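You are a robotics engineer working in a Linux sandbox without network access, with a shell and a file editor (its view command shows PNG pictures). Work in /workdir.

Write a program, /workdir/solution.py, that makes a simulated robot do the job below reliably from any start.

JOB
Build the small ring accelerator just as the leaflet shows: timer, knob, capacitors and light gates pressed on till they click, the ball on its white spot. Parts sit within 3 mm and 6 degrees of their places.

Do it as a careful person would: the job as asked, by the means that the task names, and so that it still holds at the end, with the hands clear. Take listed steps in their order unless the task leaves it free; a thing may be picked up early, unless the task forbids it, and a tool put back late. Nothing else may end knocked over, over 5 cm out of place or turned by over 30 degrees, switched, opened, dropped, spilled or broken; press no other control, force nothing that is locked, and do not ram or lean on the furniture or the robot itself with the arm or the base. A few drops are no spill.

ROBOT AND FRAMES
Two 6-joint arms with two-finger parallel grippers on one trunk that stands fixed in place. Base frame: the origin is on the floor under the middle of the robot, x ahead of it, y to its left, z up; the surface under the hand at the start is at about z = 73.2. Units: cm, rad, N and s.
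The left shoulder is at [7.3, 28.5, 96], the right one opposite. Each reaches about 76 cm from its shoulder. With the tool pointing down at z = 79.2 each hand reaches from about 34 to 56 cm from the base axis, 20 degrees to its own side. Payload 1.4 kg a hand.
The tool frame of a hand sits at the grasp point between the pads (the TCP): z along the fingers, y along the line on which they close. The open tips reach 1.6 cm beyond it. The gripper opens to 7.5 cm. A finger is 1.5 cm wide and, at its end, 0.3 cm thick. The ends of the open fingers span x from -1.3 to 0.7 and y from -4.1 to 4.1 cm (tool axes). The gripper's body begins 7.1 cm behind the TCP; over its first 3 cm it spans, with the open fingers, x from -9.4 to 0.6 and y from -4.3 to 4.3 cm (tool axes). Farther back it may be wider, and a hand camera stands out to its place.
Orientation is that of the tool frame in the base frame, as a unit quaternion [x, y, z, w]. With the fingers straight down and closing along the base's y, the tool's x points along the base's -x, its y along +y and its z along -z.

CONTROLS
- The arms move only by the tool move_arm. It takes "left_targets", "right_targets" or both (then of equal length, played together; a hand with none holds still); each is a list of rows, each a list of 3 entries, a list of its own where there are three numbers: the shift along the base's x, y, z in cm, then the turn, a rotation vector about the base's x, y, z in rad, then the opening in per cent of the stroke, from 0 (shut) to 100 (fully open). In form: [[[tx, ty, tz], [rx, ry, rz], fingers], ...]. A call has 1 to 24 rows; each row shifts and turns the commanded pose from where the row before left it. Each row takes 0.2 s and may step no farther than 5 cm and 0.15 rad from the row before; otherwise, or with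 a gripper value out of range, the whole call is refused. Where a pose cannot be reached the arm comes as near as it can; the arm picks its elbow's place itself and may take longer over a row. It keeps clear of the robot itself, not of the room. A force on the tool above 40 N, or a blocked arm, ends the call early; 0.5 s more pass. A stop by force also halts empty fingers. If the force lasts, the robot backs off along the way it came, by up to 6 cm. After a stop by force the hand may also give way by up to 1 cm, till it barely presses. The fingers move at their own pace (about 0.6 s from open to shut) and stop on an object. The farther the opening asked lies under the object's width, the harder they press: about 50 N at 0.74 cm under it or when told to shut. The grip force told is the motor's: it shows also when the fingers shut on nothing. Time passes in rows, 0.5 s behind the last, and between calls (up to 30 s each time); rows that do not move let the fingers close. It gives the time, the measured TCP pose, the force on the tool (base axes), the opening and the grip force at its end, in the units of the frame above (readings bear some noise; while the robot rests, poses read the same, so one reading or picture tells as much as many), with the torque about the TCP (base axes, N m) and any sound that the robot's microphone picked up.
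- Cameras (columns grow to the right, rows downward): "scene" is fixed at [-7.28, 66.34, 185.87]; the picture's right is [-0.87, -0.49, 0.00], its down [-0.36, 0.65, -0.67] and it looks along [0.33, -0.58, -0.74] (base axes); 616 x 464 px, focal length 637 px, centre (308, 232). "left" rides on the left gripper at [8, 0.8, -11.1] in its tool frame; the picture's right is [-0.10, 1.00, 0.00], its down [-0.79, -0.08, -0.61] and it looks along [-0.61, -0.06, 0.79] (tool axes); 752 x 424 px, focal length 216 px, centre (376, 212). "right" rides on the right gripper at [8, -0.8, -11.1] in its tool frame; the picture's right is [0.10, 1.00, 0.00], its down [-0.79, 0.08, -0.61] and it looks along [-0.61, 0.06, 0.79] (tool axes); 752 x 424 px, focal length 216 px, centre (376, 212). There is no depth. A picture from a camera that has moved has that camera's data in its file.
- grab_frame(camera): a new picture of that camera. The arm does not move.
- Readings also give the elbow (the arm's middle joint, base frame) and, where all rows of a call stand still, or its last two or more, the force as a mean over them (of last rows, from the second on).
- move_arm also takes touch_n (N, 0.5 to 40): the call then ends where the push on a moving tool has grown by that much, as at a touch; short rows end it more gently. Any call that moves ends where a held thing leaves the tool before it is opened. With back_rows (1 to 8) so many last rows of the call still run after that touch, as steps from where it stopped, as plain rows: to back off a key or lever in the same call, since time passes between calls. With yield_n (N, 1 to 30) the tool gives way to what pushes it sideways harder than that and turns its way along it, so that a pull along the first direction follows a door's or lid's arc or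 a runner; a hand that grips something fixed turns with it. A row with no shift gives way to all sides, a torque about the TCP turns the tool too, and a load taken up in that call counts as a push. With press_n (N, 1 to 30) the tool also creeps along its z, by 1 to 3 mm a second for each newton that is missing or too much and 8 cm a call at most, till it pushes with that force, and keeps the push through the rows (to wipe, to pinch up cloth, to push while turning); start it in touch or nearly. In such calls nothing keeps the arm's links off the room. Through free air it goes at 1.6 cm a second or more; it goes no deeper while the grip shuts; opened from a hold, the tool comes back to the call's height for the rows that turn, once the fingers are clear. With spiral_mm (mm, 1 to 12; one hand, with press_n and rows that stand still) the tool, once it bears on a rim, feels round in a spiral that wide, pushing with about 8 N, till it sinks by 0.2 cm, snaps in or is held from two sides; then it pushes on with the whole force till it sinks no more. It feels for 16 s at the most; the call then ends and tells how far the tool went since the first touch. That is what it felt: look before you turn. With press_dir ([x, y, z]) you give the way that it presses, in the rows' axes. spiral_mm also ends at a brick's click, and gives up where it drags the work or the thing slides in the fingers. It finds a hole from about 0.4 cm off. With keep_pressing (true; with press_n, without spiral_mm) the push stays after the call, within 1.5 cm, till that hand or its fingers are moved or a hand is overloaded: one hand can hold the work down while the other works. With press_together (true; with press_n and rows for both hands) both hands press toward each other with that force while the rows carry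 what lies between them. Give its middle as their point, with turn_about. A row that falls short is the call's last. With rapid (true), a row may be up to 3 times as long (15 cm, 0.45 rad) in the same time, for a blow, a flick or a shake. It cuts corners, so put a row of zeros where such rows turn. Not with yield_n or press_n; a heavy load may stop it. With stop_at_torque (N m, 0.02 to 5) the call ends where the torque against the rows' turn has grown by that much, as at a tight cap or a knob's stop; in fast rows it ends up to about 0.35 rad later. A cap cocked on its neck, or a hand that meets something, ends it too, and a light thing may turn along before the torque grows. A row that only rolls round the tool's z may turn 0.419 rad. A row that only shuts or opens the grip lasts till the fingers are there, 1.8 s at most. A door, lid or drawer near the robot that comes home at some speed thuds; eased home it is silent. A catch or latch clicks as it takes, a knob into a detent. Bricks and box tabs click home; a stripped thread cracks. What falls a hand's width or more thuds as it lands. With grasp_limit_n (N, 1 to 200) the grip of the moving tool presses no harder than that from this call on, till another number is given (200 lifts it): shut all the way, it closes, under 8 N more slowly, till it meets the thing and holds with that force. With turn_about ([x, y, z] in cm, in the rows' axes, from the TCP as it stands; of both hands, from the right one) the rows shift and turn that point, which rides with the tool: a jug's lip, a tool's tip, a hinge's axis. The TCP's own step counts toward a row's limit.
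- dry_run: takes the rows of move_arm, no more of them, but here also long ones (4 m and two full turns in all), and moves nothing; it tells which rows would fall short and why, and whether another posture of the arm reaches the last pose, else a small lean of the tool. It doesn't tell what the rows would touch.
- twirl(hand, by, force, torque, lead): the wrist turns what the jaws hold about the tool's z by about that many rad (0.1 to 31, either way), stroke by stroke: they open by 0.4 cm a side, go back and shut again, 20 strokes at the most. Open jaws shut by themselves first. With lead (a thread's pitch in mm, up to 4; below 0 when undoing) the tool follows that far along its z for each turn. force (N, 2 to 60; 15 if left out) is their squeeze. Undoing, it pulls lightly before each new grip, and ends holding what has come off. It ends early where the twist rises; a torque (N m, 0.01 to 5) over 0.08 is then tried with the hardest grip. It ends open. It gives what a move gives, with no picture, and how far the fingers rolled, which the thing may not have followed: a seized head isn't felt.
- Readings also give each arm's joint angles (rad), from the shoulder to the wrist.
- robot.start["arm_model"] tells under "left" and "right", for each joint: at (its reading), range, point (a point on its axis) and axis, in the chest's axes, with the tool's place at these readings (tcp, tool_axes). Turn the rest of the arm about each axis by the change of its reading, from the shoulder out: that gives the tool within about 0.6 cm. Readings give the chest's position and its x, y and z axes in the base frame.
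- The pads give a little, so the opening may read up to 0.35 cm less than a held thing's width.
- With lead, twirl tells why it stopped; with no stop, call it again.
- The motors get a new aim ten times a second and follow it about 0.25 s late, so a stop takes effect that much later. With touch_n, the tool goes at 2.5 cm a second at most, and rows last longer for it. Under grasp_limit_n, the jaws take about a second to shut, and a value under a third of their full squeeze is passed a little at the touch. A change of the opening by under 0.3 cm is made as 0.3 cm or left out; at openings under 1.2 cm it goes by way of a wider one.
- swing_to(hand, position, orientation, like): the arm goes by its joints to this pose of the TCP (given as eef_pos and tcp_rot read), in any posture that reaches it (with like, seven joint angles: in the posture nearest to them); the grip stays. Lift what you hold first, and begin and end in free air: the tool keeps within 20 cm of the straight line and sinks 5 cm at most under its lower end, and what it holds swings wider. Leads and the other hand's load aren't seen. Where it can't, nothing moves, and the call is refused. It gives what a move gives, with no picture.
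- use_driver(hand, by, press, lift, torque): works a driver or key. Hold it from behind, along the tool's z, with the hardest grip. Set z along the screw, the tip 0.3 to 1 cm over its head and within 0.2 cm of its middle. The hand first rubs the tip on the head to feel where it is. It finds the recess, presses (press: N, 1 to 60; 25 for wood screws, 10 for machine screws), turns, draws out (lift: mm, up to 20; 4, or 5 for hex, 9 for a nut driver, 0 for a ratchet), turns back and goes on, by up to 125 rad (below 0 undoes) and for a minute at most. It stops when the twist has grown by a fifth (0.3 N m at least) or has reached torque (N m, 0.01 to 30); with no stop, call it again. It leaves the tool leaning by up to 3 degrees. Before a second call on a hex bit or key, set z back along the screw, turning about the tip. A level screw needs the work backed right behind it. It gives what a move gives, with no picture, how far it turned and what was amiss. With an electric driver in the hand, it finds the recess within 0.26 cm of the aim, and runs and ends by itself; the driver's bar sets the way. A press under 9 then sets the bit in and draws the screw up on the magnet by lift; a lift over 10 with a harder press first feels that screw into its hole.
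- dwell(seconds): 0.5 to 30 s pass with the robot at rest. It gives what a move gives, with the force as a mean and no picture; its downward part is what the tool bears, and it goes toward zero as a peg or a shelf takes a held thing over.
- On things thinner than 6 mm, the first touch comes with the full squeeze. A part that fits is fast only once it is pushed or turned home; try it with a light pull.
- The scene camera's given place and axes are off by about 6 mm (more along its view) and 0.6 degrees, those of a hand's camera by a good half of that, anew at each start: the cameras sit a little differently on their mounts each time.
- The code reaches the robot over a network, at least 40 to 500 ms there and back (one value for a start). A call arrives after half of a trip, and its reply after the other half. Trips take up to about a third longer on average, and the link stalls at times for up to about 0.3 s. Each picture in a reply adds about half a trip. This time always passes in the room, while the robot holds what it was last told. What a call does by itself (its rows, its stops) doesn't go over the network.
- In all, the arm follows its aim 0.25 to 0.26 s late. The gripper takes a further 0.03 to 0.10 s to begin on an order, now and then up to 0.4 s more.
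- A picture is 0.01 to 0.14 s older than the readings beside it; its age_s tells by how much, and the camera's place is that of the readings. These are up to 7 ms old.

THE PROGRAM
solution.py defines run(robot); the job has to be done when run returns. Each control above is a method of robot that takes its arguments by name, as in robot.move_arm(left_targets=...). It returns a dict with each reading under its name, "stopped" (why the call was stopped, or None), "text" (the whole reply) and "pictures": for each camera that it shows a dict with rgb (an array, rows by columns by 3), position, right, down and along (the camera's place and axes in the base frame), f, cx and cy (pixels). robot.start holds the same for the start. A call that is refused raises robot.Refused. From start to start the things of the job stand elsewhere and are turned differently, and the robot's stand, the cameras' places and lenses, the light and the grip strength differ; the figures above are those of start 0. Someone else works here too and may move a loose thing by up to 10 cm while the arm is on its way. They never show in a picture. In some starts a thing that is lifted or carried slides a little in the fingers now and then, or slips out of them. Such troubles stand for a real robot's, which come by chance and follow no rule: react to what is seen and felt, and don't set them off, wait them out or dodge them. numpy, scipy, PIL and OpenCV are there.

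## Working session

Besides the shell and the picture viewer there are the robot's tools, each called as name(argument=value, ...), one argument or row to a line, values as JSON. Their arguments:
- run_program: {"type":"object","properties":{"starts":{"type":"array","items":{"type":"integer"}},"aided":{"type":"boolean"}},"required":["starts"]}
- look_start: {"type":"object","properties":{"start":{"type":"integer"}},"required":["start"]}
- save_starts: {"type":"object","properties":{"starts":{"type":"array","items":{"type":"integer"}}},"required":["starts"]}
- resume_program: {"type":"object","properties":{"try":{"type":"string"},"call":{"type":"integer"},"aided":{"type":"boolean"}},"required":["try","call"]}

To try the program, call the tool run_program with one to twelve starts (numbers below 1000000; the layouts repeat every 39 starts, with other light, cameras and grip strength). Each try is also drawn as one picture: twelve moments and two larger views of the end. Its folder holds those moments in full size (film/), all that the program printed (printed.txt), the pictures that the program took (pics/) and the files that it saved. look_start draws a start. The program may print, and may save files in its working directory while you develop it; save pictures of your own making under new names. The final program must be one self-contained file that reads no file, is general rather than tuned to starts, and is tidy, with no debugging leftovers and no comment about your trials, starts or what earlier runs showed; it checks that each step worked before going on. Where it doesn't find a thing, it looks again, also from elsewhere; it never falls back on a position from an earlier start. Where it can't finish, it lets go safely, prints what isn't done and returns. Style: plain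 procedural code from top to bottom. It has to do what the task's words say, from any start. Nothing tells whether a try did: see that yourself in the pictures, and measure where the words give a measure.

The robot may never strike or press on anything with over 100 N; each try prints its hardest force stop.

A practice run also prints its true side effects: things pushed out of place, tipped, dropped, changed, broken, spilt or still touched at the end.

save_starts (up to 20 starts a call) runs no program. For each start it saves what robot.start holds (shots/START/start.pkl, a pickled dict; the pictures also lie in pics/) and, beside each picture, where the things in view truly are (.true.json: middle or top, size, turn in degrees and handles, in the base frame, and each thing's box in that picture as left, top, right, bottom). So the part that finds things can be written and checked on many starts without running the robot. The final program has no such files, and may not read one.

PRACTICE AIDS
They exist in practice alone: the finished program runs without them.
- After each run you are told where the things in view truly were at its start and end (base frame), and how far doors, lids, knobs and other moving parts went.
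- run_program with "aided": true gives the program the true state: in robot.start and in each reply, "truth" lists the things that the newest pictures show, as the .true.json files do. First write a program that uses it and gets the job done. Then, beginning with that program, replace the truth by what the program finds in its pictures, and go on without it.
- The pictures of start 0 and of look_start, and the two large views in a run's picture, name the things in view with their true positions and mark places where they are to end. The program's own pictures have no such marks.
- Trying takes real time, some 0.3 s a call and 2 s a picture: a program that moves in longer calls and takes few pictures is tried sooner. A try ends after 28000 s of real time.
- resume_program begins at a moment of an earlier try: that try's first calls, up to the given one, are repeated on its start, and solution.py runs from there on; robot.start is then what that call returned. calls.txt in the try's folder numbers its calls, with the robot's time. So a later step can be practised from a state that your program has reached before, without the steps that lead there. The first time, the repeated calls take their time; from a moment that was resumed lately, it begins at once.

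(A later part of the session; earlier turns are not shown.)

run_program(
  starts=[29,30,31,32,33,34,35,36,37,38],
)

```text
start 29: the program ran to its end; ended at 1403 s after 936 calls; force stops 0; side effects: none; picture: runs/023_start29/film.png
truly, at the start (base frame, cm): ring board middle [36.2, -13.8, 74.7], turned 7.0 degrees; track curve middle [20.3, 11.6, 74.5], turned 5.0 degrees; track curve middle [31.3, 10.5, 74.5], turned -2.0 degrees; track curve middle [41.5, 10.9, 74.5], turned -6.0 degrees; track curve middle [53.1, 11.5, 74.5], turned 179.0 degrees; orange coil stage middle [32.2, -59.2, 75.6], turned -84.0 degrees; blue coil stage middle [23.2, -35.9, 75.6], turned -9.0 degrees; lock clip middle [46.6, 22.1, 74.9], turned -25.0 degrees; lock clip middle [27.5, 22.7, 74.9], turned -24.0 degrees; lock clip middle [21.0, 29.8, 74.9], turned -124.0 degrees; lock clip middle [20.6, 23.3, 74.9], turned -91.0 degrees; lock clip middle [38.7, 28.9, 74.9], turned 96.0 degrees; lock clip middle [36.6, 21.5, 74.9], turned -3.0 degrees; running ball middle [50.7, -49.7, 73.9], turned 160.0 degrees; light gate middle [39.4, -54.6, 73.9], turned -49.0 degrees; light gate middle [56.2, -64.1, 73.8], turned 0.0 degrees
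truly, at the end (base frame, cm): ring board middle [36.2, -13.8, 74.7], turned 7.0 degrees; track curve middle [26.9, -19.9, 75.6], turned -129.0 degrees; track curve middle [45.6, -7.7, 75.6], turned 51.0 degrees; track curve middle [25.7, -10.0, 75.6], turned 142.0 degrees; track curve middle [46.7, -17.5, 75.6], turned -38.0 degrees; orange coil stage middle [37.3, -22.4, 76.7], turned 6.0 degrees; blue coil stage middle [35.3, -5.1, 76.7], turned -174.0 degrees; lock clip middle [40.0, -2.6, 76.6], turned 6.0 degrees; lock clip middle [20.6, -15.5, 76.6], turned -83.0 degrees; lock clip middle [51.8, -11.9, 76.6], turned 97.0 degrees; lock clip middle [32.4, -25.0, 76.6], turned -173.0 degrees; lock clip middle [42.4, -23.8, 76.6], turned 6.0 degrees; lock clip middle [30.0, -3.7, 76.6], turned -173.0 degrees; light gate middle [33.8, -22.1, 78.3], turned -173.0 degrees; light gate middle [38.7, -5.4, 78.3], turned 7.0 degrees; film capacitor middle [28.7, -14.6, 76.0], turned 6.0 degrees
Taking up the blue coil afresh: the part has left the fingers.
Taking up the blue coil afresh: the grasp does not suit the part as it lies.
Taking up the lock clip afresh: the grasp does not suit the part as it lies.
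The accelerator is built.

start 30: the program ran to its end; ended at 1724 s after 1216 calls; force stops 0; side effects: none; picture: runs/023_start30/film.png
truly, at the start (base frame, cm): ring board middle [44.9, 0.5, 74.7], turned -92.0 degrees; track curve middle [32.1, 28.9, 74.5], turned 18.0 degrees; track curve middle [41.3, 30.5, 74.5], turned -2.0 degrees; track curve middle [51.0, 32.4, 74.5], turned 10.0 degrees; track curve middle [63.5, 30.2, 74.5], turned 29.0 degrees; orange coil stage middle [49.1, -31.7, 75.6], turned 1.0 degrees; blue coil stage middle [37.0, -37.1, 75.6], turned 169.0 degrees; lock clip middle [37.2, 42.6, 74.9], turned -107.0 degrees; lock clip middle [31.6, 44.0, 74.9], turned -46.0 degrees; lock clip middle [49.3, 48.5, 74.9], turned -157.0 degrees; lock clip middle [55.0, 48.5, 74.9], turned -135.0 degrees; lock clip middle [31.5, 50.4, 74.9], turned 40.0 degrees; lock clip middle [61.1, 47.0, 74.9], turned 163.0 degrees; light gate middle [44.9, -25.2, 73.9], turned -9.0 degrees; light gate middle [64.0, -9.9, 73.9], turned 28.0 degrees; film capacitor middle [48.7, -49.7, 74.3], turned -90.0 degrees
truly, at the end (base frame, cm): ring board middle [45.0, 0.6, 74.7], turned -92.0 degrees; track curve middle [49.6, -9.6, 75.6], turned -47.0 degrees; track curve middle [40.3, 10.7, 75.6], turned 132.0 degrees; track curve middle [50.4, 10.4, 75.6], turned 43.0 degrees; track curve middle [39.6, -9.3, 75.6], turned -137.0 degrees; orange coil stage middle [36.3, 0.9, 76.7], turned -92.0 degrees; blue coil stage middle [53.7, 0.2, 76.7], turned 88.0 degrees; lock clip middle [34.1, -4.0, 76.6], turned -92.0 degrees; lock clip middle [45.6, 16.3, 76.6], turned -2.0 degrees; lock clip middle [34.4, 5.9, 76.6], turned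 88.0 degrees; lock clip middle [55.9, 5.1, 76.6], turned -92.0 degrees; lock clip middle [55.5, -4.9, 76.6], turned -92.0 degrees; lock clip middle [44.3, -15.1, 76.6], turned 178.0 degrees; running ball middle [69.0, -16.3, 73.7], turned -69.0 degrees; light gate middle [52.9, -3.1, 78.3], turned 87.0 degrees; light gate middle [37.1, 4.3, 78.3], turned -92.0 degrees
Taking up the blue coil afresh: the arm has not arrived: stopped in row 5 (right hand): the held thing left the tool; the commanded pose is now the measured one.
Taking up the track curve afresh: the grasp does not suit the part as it lies.
Taking up the ball afresh: the fingers have not shut on the part.
Taking up the ball afresh: the fingers have not shut on the part.
Taking up the ball afresh: the fingers have not shut on the part.
Taking up the ball afresh: the fingers have not shut on the part.
Taking up the ball afresh: the fingers have not shut on the part.
Taking up the ball afresh: the fingers have not shut on the part.
Taking up the ball afresh: the fingers have not shut on the part.
Taking up the ball afresh: the fingers have not shut on the part.
Taking up the ball afresh: the fingers have not shut on the part.
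Taking up the ball afresh: the fingers have not shut on the part.
Taking up the ball afresh: the fingers have not shut on the part.
Taking up the ball afresh: the fingers have not shut on the part.
Taking up the ball afresh: the fingers have not shut on the part.
Taking up the ball afresh: the fingers have not shut on the part.
Taking up the ball afresh: the fingers have not shut on the part.
Taking up the ball afresh: the fingers have not shut on the part.
Taking up the ball afresh: the fingers have not shut on the part.
Taking up the ball afresh: the fingers have not shut on the part.
Taking up the ball afresh: the fingers have not shut on the part.
Taking up the ball afresh: the fingers have not shut on the part.
Taking up the ball afresh: the fingers have not shut on the part.
Taking up the ball afresh: the fingers have not shut on the part.
Taking up the ball afresh: the fingers have not shut on the part.
Taking up the ball afresh: the fingers have not shut on the part.
Not built in: ball

start 31: the program ran to its end; ended at 1268 s after 901 calls; force stops 0; side effects: none; picture: runs/023_start31/film.png
truly, at the start (base frame, cm): ring board middle [39.3, -29.0, 74.7], turned -82.0 degrees; track curve middle [23.9, 2.0, 74.5], turned -3.0 degrees; track curve middle [31.2, 4.0, 74.5], turned -1.0 degrees; track curve middle [39.3, -0.3, 74.5], turned -7.0 degrees; track curve middle [49.2, 0.5, 74.5], turned 172.0 degrees; orange coil stage middle [47.8, -55.9, 75.6], turned 0.0 degrees; blue coil stage middle [24.8, -56.6, 75.6], turned -96.0 degrees; lock clip middle [54.0, 14.3, 74.9], turned 74.0 degrees; lock clip middle [19.5, 19.6, 74.9], turned -157.0 degrees; lock clip middle [39.6, 22.0, 74.8], turned 45.0 degrees; lock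 clip middle [44.7, 13.2, 74.9], turned -36.0 degrees; lock clip middle [36.0, 15.1, 74.9], turned 36.0 degrees; lock clip middle [29.3, 18.4, 74.9], turned -47.0 degrees; running ball middle [55.5, -73.8, 73.9], turned 11.0 degrees; light gate middle [38.2, -68.8, 73.9], turned 9.0 degrees; light gate middle [23.4, -65.2, 73.9], turned -1.0 degrees
truly, at the end (base frame, cm): ring board middle [39.3, -29.0, 74.7], turned -82.0 degrees; track curve middle [32.9, -19.8, 75.6], turned 143.0 degrees; track curve middle [35.8, -39.6, 75.6], turned -126.0 degrees; track curve middle [45.7, -38.2, 75.6], turned -37.0 degrees; track curve middle [42.8, -18.4, 75.6], turned 53.0 degrees; orange coil stage middle [30.7, -30.3, 76.7], turned -82.0 degrees; blue coil stage middle [47.9, -27.8, 76.7], turned 99.0 degrees; lock clip middle [41.6, -44.5, 76.6], turned -172.0 degrees; lock clip middle [28.0, -25.6, 76.6], turned -82.0 degrees; lock clip middle [50.7, -32.4, 76.6], turned -81.0 degrees; lock clip middle [37.0, -13.5, 76.6], turned -172.0 degrees; lock clip middle [49.1, -22.5, 76.6], turned 99.0 degrees; light gate middle [47.8, -31.2, 78.3], turned 99.0 degrees; light gate middle [30.9, -26.9, 78.3], turned -81.0 degrees; film capacitor middle [38.2, -21.5, 76.0], turned -81.0 degrees; film capacitor middle [40.5, -36.5, 76.1], turned -82.0 degrees
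Taking up the capacitor afresh: the grasp does not suit the part as it lies.
The accelerator is built.

start 32: the program ran to its end; ended at 1255 s after 959 calls; force stops 0; side effects: none; picture: runs/023_start32/film.png
truly, at the start (base frame, cm): ring board middle [45.0, -14.0, 74.7], turned -86.0 degrees; track curve middle [30.7, 15.1, 74.5], turned 0.0 degrees; track curve middle [38.7, 14.7, 74.5], turned 7.0 degrees; track curve middle [48.3, 17.7, 74.5], turned 4.0 degrees; track curve middle [57.3, 18.3, 74.5], turned -9.0 degrees; orange coil stage middle [41.8, -48.0, 75.6], turned -88.0 degrees; blue coil stage middle [30.9, -43.2, 75.6], turned -113.0 degrees; lock clip middle [30.3, 30.9, 74.9], turned -120.0 degrees; lock clip middle [48.7, 33.7, 74.9], turned 107.0 degrees; lock clip middle [62.2, 38.9, 74.7], turned 130.0 degrees; lock clip middle [58.8, 30.0, 74.9], turned -71.0 degrees; lock clip middle [66.8, 16.9, 74.8], turned 72.0 degrees; lock clip middle [68.1, 22.9, 74.7], turned -138.0 degrees; running ball middle [47.0, -38.3, 73.9], turned -34.0 degrees; light gate middle [39.1, -62.6, 73.9], turned 133.0 degrees; light gate middle [67.8, -59.5, 73.7], turned 80.0 degrees
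truly, at the end (base frame, cm): ring board middle [45.0, -14.0, 74.7], turned -86.0 degrees; track curve middle [50.7, -23.7, 75.6], turned -41.0 degrees; track curve middle [39.4, -4.3, 75.6], turned 139.0 degrees; track curve middle [49.4, -3.7, 75.6], turned 49.0 degrees; track curve middle [40.7, -24.3, 75.6], turned -131.0 degrees; orange coil stage middle [36.4, -14.5, 76.7], turned -86.0 degrees; blue coil stage middle [53.7, -13.4, 76.7], turned 94.0 degrees; lock clip middle [34.0, -9.7, 76.6], turned -86.0 degrees; lock clip middle [56.0, -18.3, 76.6], turned 94.0 degrees; lock clip middle [55.4, -8.2, 76.6], turned -86.0 degrees; lock clip middle [44.0, 1.7, 76.6], turned -176.0 degrees; lock clip middle [34.7, -19.6, 76.6], turned 94.0 degrees; lock clip middle [46.1, -29.7, 76.6], turned 4.0 degrees; running ball middle [37.3, -18.0, 76.9], turned -45.0 degrees; light gate middle [36.8, -11.1, 78.3], turned -85.0 degrees; light gate middle [53.2, -16.9, 78.3], turned 94.0 degrees
Taking up the capacitor afresh: the part does not go onto its place.
Taking up the orange coil afresh: the arm has not arrived: stopped in row 5 (right hand): the held thing left the tool; the commanded pose is now the measured one.
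The accelerator is built.

start 33: the program ran to its end; ended at 2237 s after 1625 calls; force stops 0; side effects: none; picture: runs/023_start33/film.png
truly, at the start (base frame, cm): ring board middle [37.1, -29.6, 74.7], turned 87.0 degrees; track curve middle [42.7, 17.7, 74.5], turned 2.0 degrees; track curve middle [30.4, 1.2, 74.5], turned -15.0 degrees; track curve middle [43.9, -1.7, 74.5], turned -14.0 degrees; track curve middle [53.2, 2.4, 74.5], turned -3.0 degrees; orange coil stage middle [26.9, -56.8, 75.6], turned -101.0 degrees; blue coil stage middle [36.7, -68.7, 75.6], turned 22.0 degrees; lock clip middle [29.3, 12.5, 74.9], turned 156.0 degrees; lock clip middle [35.2, 19.4, 74.9], turned -23.0 degrees; lock clip middle [54.2, 20.9, 74.8], turned 176.0 degrees; lock clip middle [22.5, 6.4, 74.9], turned -102.0 degrees; lock clip middle [60.1, 17.8, 74.9], turned 3.0 degrees; lock clip middle [61.0, 2.0, 74.8], turned 109.0 degrees; light gate middle [56.6, -49.0, 73.9], turned -134.0 degrees; light gate middle [51.0, -58.1, 73.9], turned -140.0 degrees; film capacitor middle [43.4, -77.4, 74.3], turned -111.0 degrees
truly, at the end (base frame, cm): ring board middle [37.1, -29.6, 74.7], turned 87.0 degrees; track curve middle [32.7, -19.3, 75.6], turned 132.0 degrees; track curve middle [41.5, -39.8, 75.6], turned -48.0 degrees; track curve middle [31.5, -39.3, 75.6], turned -138.0 degrees; track curve middle [42.7, -19.8, 75.6], turned 42.0 degrees; orange coil stage middle [45.8, -30.1, 76.7], turned 87.0 degrees; blue coil stage middle [28.5, -29.1, 76.7], turned -93.0 degrees; lock clip middle [48.1, -25.2, 76.6], turned -93.0 degrees; lock clip middle [38.0, -13.9, 76.6], turned -3.0 degrees; lock clip middle [47.5, -35.1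, 76.6], turned -93.0 degrees; lock clip middle [26.2, -34.0, 76.6], turned -93.0 degrees; lock clip middle [26.7, -23.9, 76.6], turned 86.0 degrees; lock clip middle [36.2, -45.2, 76.6], turned -4.0 degrees; light gate middle [45.0, -33.4, 78.3], turned 87.0 degrees; light gate middle [29.4, -25.7, 78.3], turned -93.0 degrees; film capacitor middle [37.5, -22.0, 76.0], turned 87.0 degrees
Taking up the ball afresh: the part is not where it was.
Taking up the ball afresh: no grasp suits the part.
Taking up the ball afresh: no grasp suits the part.
Taking up the ball afresh: no grasp suits the part.
Taking up the ball afresh: the fingers have not shut on the part.
Taking up the ball afresh: the part is not where it was.
Taking up the ball afresh: no grasp suits the part.
Taking up the ball afresh: no grasp suits the part.
Taking up the ball afresh: no grasp suits the part.
Taking up the ball afresh: no grasp suits the part.
Taking up the ball afresh: no grasp suits the part.
Taking up the ball afresh: no grasp suits the part.
Taking up the ball afresh: no grasp suits the part.
Taking up the ball afresh: no grasp suits the part.
Taking up the ball afresh: no grasp suits the part.
Taking up the ball afresh: no grasp suits the part.
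Taking up the ball afresh: no grasp suits the part.
Taking up the ball afresh: no grasp suits the part.
Not built in: ball

start 34: the program ran to its end; ended at 1206 s after 848 calls; force stops 0; side effects: none; picture: runs/023_start34/film.png
truly, at the start (base frame, cm): ring board middle [35.2, -21.5, 74.7], turned -92.0 degrees; track curve middle [22.5, 13.5, 74.5], turned -13.0 degrees; track curve middle [32.0, 14.8, 74.5], turned 1.0 degrees; track curve middle [38.9, 11.5, 74.5], turned -1.0 degrees; track curve middle [48.3, 10.5, 74.5], turned -10.0 degrees; orange coil stage middle [35.4, -47.2, 75.6], turned -100.0 degrees; blue coil stage middle [24.7, -48.5, 75.6], turned 107.0 degrees; lock clip middle [25.6, 24.6, 74.9], turned 7.0 degrees; lock clip middle [30.8, 29.8, 74.9], turned 93.0 degrees; lock clip middle [52.2, -6.3, 74.9], turned -73.0 degrees; lock clip middle [45.0, 22.7, 74.9], turned -107.0 degrees; lock clip middle [57.9, 28.4, 74.7], turned -56.0 degrees; lock clip middle [36.6, 29.1, 74.9], turned 28.0 degrees; running ball middle [54.2, -47.7, 73.9], turned 124.0 degrees; light gate middle [23.4, -66.6, 73.9], turned 32.0 degrees; light gate middle [56.7, -61.2, 73.8], turned 0.0 degrees
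truly, at the end (base frame, cm): ring board middle [35.2, -21.5, 74.7], turned -91.0 degrees; track curve middle [30.0, -31.4, 75.6], turned -137.0 degrees; track curve middle [40.0, -31.6, 75.6], turned -46.0 degrees; track curve middle [30.4, -11.4, 75.6], turned 134.0 degrees; track curve middle [40.4, -11.6, 75.6], turned 44.0 degrees; orange coil stage middle [26.5, -21.3, 76.7], turned -92.0 degrees; blue coil stage middle [43.8, -21.8, 76.7], turned 89.0 degrees; lock clip middle [24.6, -16.2, 76.6], turned 89.0 degrees; lock clip middle [46.0, -16.8, 76.6], turned -91.0 degrees; lock clip middle [24.4, -26.2, 76.6], turned -92.0 degrees; lock clip middle [35.6, -5.8, 76.6], turned 178.0 degrees; lock clip middle [45.8, -26.8, 76.6], turned 89.0 degrees; lock clip middle [34.8, -37.2, 76.6], turned -1.0 degrees; running ball middle [27.1, -24.9, 76.9], turned -118.0 degrees; light gate middle [43.1, -25.1, 78.3], turned -91.0 degrees; light gate middle [27.3, -17.9, 78.3], turned 88.0 degrees
The accelerator is built.

start 35: the program ran to its end; ended at 1190 s after 890 calls; force stops 0; side effects: none; picture: runs/023_start35/film.png
truly, at the start (base frame, cm): ring board middle [40.5, -17.7, 74.7], turned -88.0 degrees; track curve middle [22.5, 11.7, 74.5], turned -174.0 degrees; track curve middle [30.8, 14.0, 74.5], turned 4.0 degrees; track curve middle [40.0, 10.9, 74.5], turned 6.0 degrees; track curve middle [48.1, 16.0, 74.5], turned -2.0 degrees; orange coil stage middle [27.6, -62.1, 75.6], turned -126.0 degrees; blue coil stage middle [29.2, -48.0, 75.6], turned 35.0 degrees; lock clip middle [33.1, 32.9, 74.7], turned -58.0 degrees; lock clip middle [22.2, 30.3, 74.8], turned -78.0 degrees; lock clip middle [54.3,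 11.7, 74.9], turned 63.0 degrees; lock clip middle [45.7, 31.7, 74.8], turned 67.0 degrees; lock clip middle [58.9, 30.3, 74.7], turned -57.0 degrees; lock clip middle [38.4, 22.8, 74.9], turned 45.0 degrees; running ball middle [19.5, -59.6, 73.9], turned 121.0 degrees; light gate middle [38.4, -67.7, 73.9], turned -107.0 degrees; light gate middle [58.0, -48.6, 73.7], turned -58.0 degrees
truly, at the end (base frame, cm): ring board middle [40.5, -17.7, 74.7], turned -88.0 degrees; track curve middle [35.9, -27.9, 75.6], turned -133.0 degrees; track curve middle [45.9, -27.5, 75.6], turned -43.0 degrees; track curve middle [35.1, -7.9, 75.6], turned 137.0 degrees; track curve middle [45.1, -7.6, 75.6], turned 48.0 degrees; orange coil stage middle [31.8, -18.1, 76.7], turned -89.0 degrees; blue coil stage middle [49.2, -17.4, 76.7], turned 92.0 degrees; lock clip middle [30.0, -23.1, 76.6], turned 92.0 degrees; lock clip middle [51.0, -12.3, 76.6], turned -88.0 degrees; lock clip middle [39.9, -2.0, 76.6], turned -178.0 degrees; lock clip middle [41.2, -33.4, 76.6], turned 1.0 degrees; lock clip middle [51.4, -22.3, 76.6], turned 92.0 degrees; lock clip middle [29.7, -13.1, 76.6], turned -88.0 degrees; running ball middle [32.6, -21.7, 76.9], turned 127.0 degrees; light gate middle [32.4, -14.7, 78.3], turned -89.0 degrees; light gate middle [48.7, -20.8, 78.3], turned 93.0 degrees
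Taking up the knob afresh: the part is not where it was.
Taking up the light gate afresh: the grasp does not suit the part as it lies.
The accelerator is built.

start 36: the program ran to its end; ended at 1174 s after 901 calls; force stops 0; side effects: none; picture: runs/023_start36/film.png
truly, at the start (base frame, cm): ring board middle [37.3, -19.6, 74.7], turned -86.0 degrees; track curve middle [20.7, 9.2, 74.5], turned 5.0 degrees; track curve middle [29.7, 12.5, 74.5], turned -6.0 degrees; track curve middle [39.2, 13.1, 74.5], turned 6.0 degrees; track curve middle [52.9, 13.3, 74.5], turned -47.0 degrees; orange coil stage middle [23.7, -49.9, 75.6], turned -77.0 degrees; blue coil stage middle [46.7, -47.8, 75.6], turned -93.0 degrees; lock clip middle [30.9, 31.9, 74.7], turned 20.0 degrees; lock clip middle [19.4, -10.6, 74.9], turned 38.0 degrees; lock clip middle [21.0, 24.0, 74.9], turned -67.0 degrees; lock clip middle [26.6, 24.2, 74.9], turned -67.0 degrees; lock clip middle [55.2, 28.9, 74.9], turned 34.0 degrees; lock clip middle [36.4, 33.8, 74.7], turned -84.0 degrees; running ball middle [57.2, -49.8, 73.7], turned -175.0 degrees; light gate middle [55.9, -56.1, 73.9], turned 2.0 degrees; light gate middle [41.1, -62.4, 73.9], turned 99.0 degrees
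truly, at the end (base frame, cm): ring board middle [37.3, -19.5, 74.7], turned -86.0 degrees; track curve middle [33.0, -29.9, 75.6], turned -131.0 degrees; track curve middle [31.6, -9.9, 75.6], turned 139.0 degrees; track curve middle [41.6, -9.3, 75.6], turned 49.0 degrees; track curve middle [43.0, -29.2, 75.6], turned -41.0 degrees; orange coil stage middle [28.6, -20.1, 76.7], turned -87.0 degrees; blue coil stage middle [45.9, -19.0, 76.7], turned 94.0 degrees; lock clip middle [26.3, -15.3, 76.6], turned -86.0 degrees; lock clip middle [26.9, -25.2, 76.6], turned -86.0 degrees; lock clip middle [38.4, -35.2, 76.6], turned -176.0 degrees; lock clip middle [36.2, -3.8, 76.6], turned -176.0 degrees; lock clip middle [47.7, -13.8, 76.6], turned -86.0 degrees; lock clip middle [48.3, -23.8, 76.6], turned 94.0 degrees; light gate middle [45.5, -22.5, 78.3], turned 94.0 degrees; light gate middle [29.1, -16.7, 78.3], turned 93.0 degrees; film capacitor middle [37.8, -27.1, 76.0], turned -86.0 degrees
Taking up the capacitor afresh: the part is not where it was.
Taking up the blue coil afresh: the grasp does not suit the part as it lies.
Taking up the orange coil afresh: the arm has not arrived: stopped in row 5 (right hand): the held thing left the tool; the commanded pose is now the measured one.
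Taking up the track curve afresh: the part has left the fingers.
The accelerator is built.

start 37: the program ran to its end; ended at 1053 s after 893 calls; force stops 0; side effects: none; picture: runs/023_start37/film.png
truly, at the start (base frame, cm): ring board middle [39.9, -25.7, 74.7], turned -87.0 degrees; track curve middle [19.6, 11.9, 74.5], turned -5.0 degrees; track curve middle [31.0, 3.5, 74.5], turned 3.0 degrees; track curve middle [45.2, 5.2, 74.5], turned -86.0 degrees; track curve middle [42.8, 26.6, 74.5], turned 103.0 degrees; orange coil stage middle [41.1, -51.3, 75.6], turned -10.0 degrees; blue coil stage middle [24.5, -61.1, 75.6], turned 26.0 degrees; lock clip middle [32.5, 19.5, 74.9], turned -91.0 degrees; lock clip middle [20.9, 0.2, 74.9], turned 101.0 degrees; lock clip middle [50.4, 14.0, 74.9], turned 172.0 degrees; lock clip middle [37.6, 14.8, 74.9], turned 144.0 degrees; lock clip middle [44.3, 13.2, 74.9], turned -117.0 degrees; lock clip middle [26.6, 22.8, 74.9], turned -113.0 degrees; running ball middle [42.9, -64.5, 73.9], turned -131.0 degrees; light gate middle [50.4, -71.9, 73.9], turned -85.0 degrees; light gate middle [57.7, -43.8, 73.7], turned -121.0 degrees
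truly, at the end (base frame, cm): ring board middle [39.9, -25.7, 74.7], turned -87.0 degrees; track curve middle [44.4, -15.5, 75.6], turned 48.0 degrees; track curve middle [45.5, -35.4, 75.6], turned -42.0 degrees; track curve middle [35.5, -36.0, 75.6], turned -132.0 degrees; track curve middle [34.4, -15.9, 75.6], turned 138.0 degrees; orange coil stage middle [31.2, -26.2, 76.7], turned -87.0 degrees; blue coil stage middle [48.5, -25.3, 76.7], turned 93.0 degrees; lock clip middle [28.9, -21.3, 76.6], turned 93.0 degrees; lock clip middle [39.1, -10.1, 76.6], turned -177.0 degrees; lock clip middle [50.3, -20.1, 76.6], turned 93.0 degrees; lock clip middle [40.8, -41.4, 76.6], turned 2.0 degrees; lock clip middle [50.9, -30.2, 76.6], turned 94.0 degrees; light gate middle [48.0, -28.7, 78.3], turned -87.0 degrees; light gate middle [31.7, -22.7, 78.3], turned -87.0 degrees; film capacitor middle [39.5, -18.1, 76.0], turned -87.0 degrees; film capacitor middle [40.3, -33.3, 76.0], turned -87.0 degrees
Taking up the capacitor afresh: the grasp does not suit the part as it lies.
The accelerator is built.

start 38: the program ran to its end; ended at 1448 s after 964 calls; force stops 2, the hardest at 49 N; side effects: none; picture: runs/023_start38/film.png
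truly, at the start (base frame, cm): ring board middle [33.7, -28.1, 74.7], turned -89.0 degrees; track curve middle [53.1, 23.2, 74.4], turned 98.0 degrees; track curve middle [30.5, 1.9, 74.5], turned 1.0 degrees; track curve middle [39.3, 4.4, 74.5], turned -5.0 degrees; track curve middle [47.9, 0.5, 74.5], turned -3.0 degrees; orange coil stage middle [18.7, -75.2, 75.6], turned -78.0 degrees; blue coil stage middle [21.4, -55.3, 75.6], turned -63.0 degrees; lock clip middle [21.8, 7.1, 74.9], turned -177.0 degrees; lock clip middle [54.4, 11.2, 74.9], turned 122.0 degrees; lock clip middle [54.9, -19.8, 74.9], turned 31.0 degrees; lock clip middle [25.9, 22.5, 74.7], turned 24.0 degrees; lock clip middle [21.6, -6.8, 74.9], turned -37.0 degrees; lock clip middle [55.5, -7.3, 74.9], turned 81.0 degrees; running ball middle [30.2, -59.6, 73.9], turned -48.0 degrees; light gate middle [34.7, -52.3, 73.9], turned 84.0 degrees; light gate middle [56.2, -66.0, 73.9], turned 0.0 degrees
truly, at the end (base frame, cm): ring board middle [33.7, -28.0, 74.7], turned -89.0 degrees; track curve middle [38.6, -18.0, 75.6], turned 46.0 degrees; track curve middle [28.9, -38.1, 75.6], turned -134.0 degrees; track curve middle [28.6, -18.1, 75.6], turned 136.0 degrees; track curve middle [38.9, -38.0, 75.6], turned -44.0 degrees; orange coil stage middle [25.1, -28.2, 76.7], turned -89.0 degrees; blue coil stage middle [42.4, -27.9, 76.7], turned 91.0 degrees; lock clip middle [44.5, -32.9, 76.6], turned -89.0 degrees; lock clip middle [44.4, -22.9, 76.6], turned -89.0 degrees; lock clip middle [22.9, -23.2, 76.6], turned -89.0 degrees; lock clip middle [33.5, -12.4, 76.6], turned 1.0 degrees; lock clip middle [34.0, -43.7, 76.6], turned 1.0 degrees; light gate middle [25.7,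 -24.8, 78.3], turned -89.0 degrees; light gate middle [41.8, -31.3, 78.3], turned 92.0 degrees; film capacitor middle [33.9, -35.6, 76.0], turned 91.0 degrees; film capacitor middle [33.6, -20.4, 76.0], turned -89.0 degrees
Taking up the orange coil afresh: the arm has not arrived: stopped in row 21 (right hand): the held thing left the tool; the commanded pose is now the measured one.
Taking up the orange coil afresh: the way down is stopped: stopped in row 1 (right hand): the force on the tool passed its limit at 49 N (the readings are from after the stop); the commanded pose is now the measured one.
Taking up the orange coil afresh: the way down is stopped: stopped in row 1 (right hand): the force on the tool passed its limit at 45 N (the readings are from after the stop); the commanded pose is now the measured one.
Taking up the orange coil afresh: the grasp does not suit the part as it lies.
Taking up the track curve afresh: the part does not go onto its place.
Taking up the light gate afresh: the grasp does not suit the part as it lies.
The accelerator is built.
```

View /workdir/runs/023_start30/film.png

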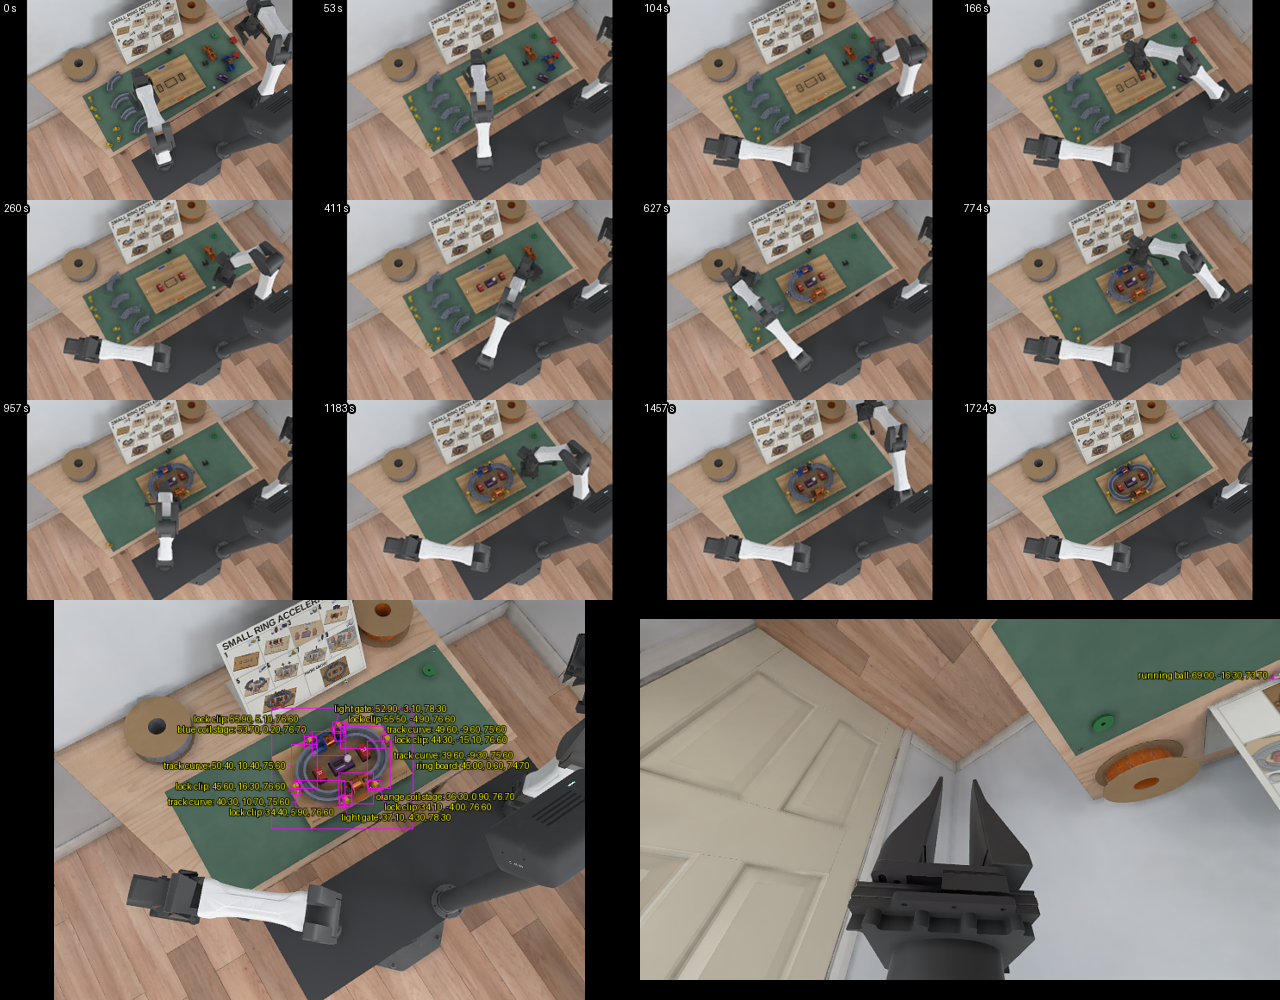

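View /workdir/runs/023_start33/film.png

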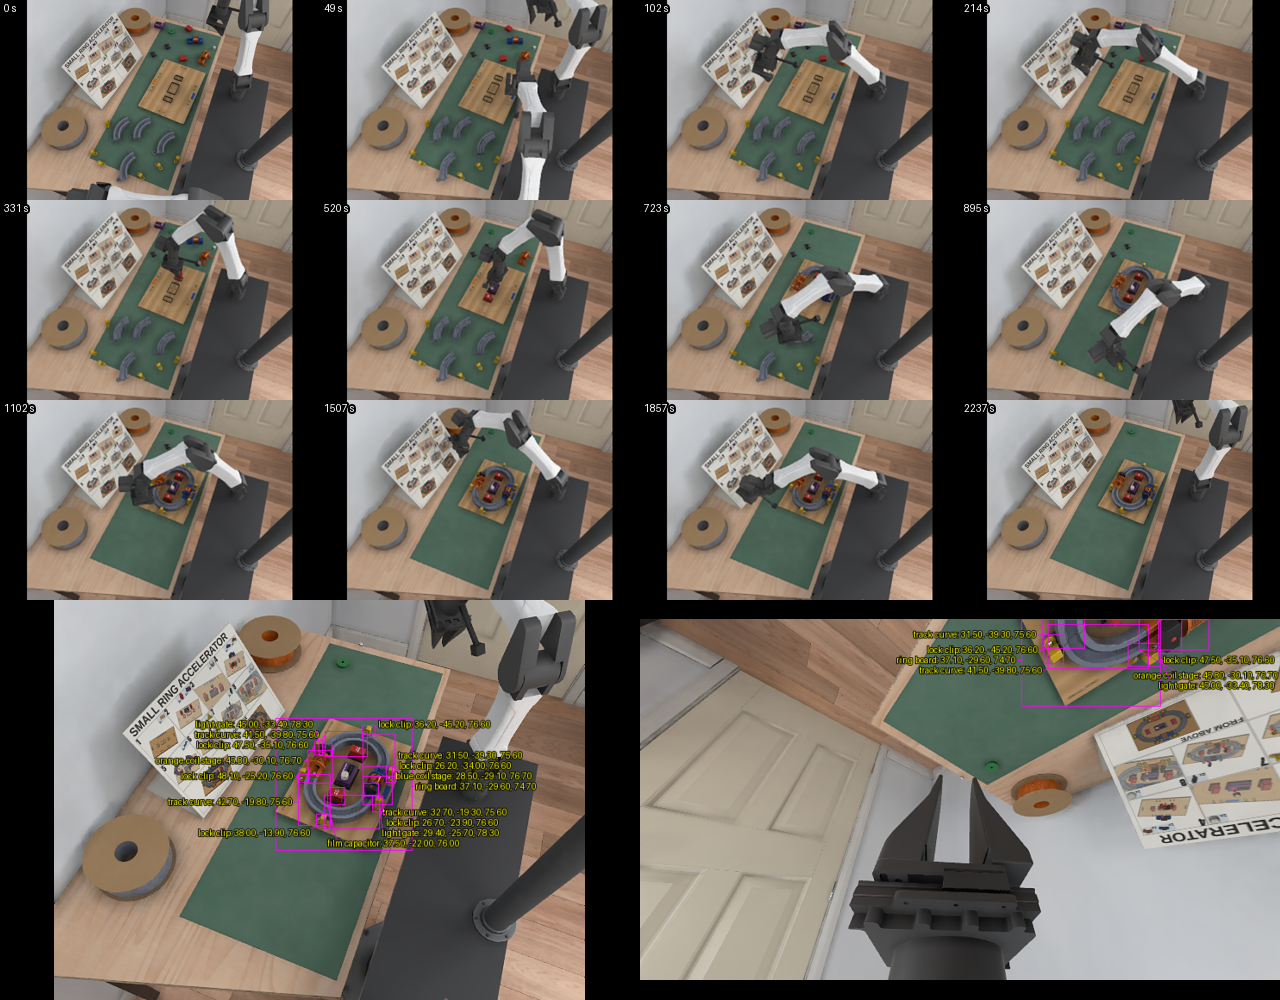

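```bash
cd /workdir && wc -l src/* && ls runs/023_start30 runs/023_start33
```

```text
   209 src/1_core.py
   364 src/2_shapes.py
   336 src/3_fit.py
   392 src/4_find.py
   408 src/5_move.py
   223 src/6_plan.py
   566 src/7_act.py
    43 src/8_run.py
  2541 total
runs/023_start30:
calls.txt
film
film.png
pics
printed.txt
solution.py

runs/023_start33:
calls.txt
film
film.png
pics
printed.txt
solution.py
```

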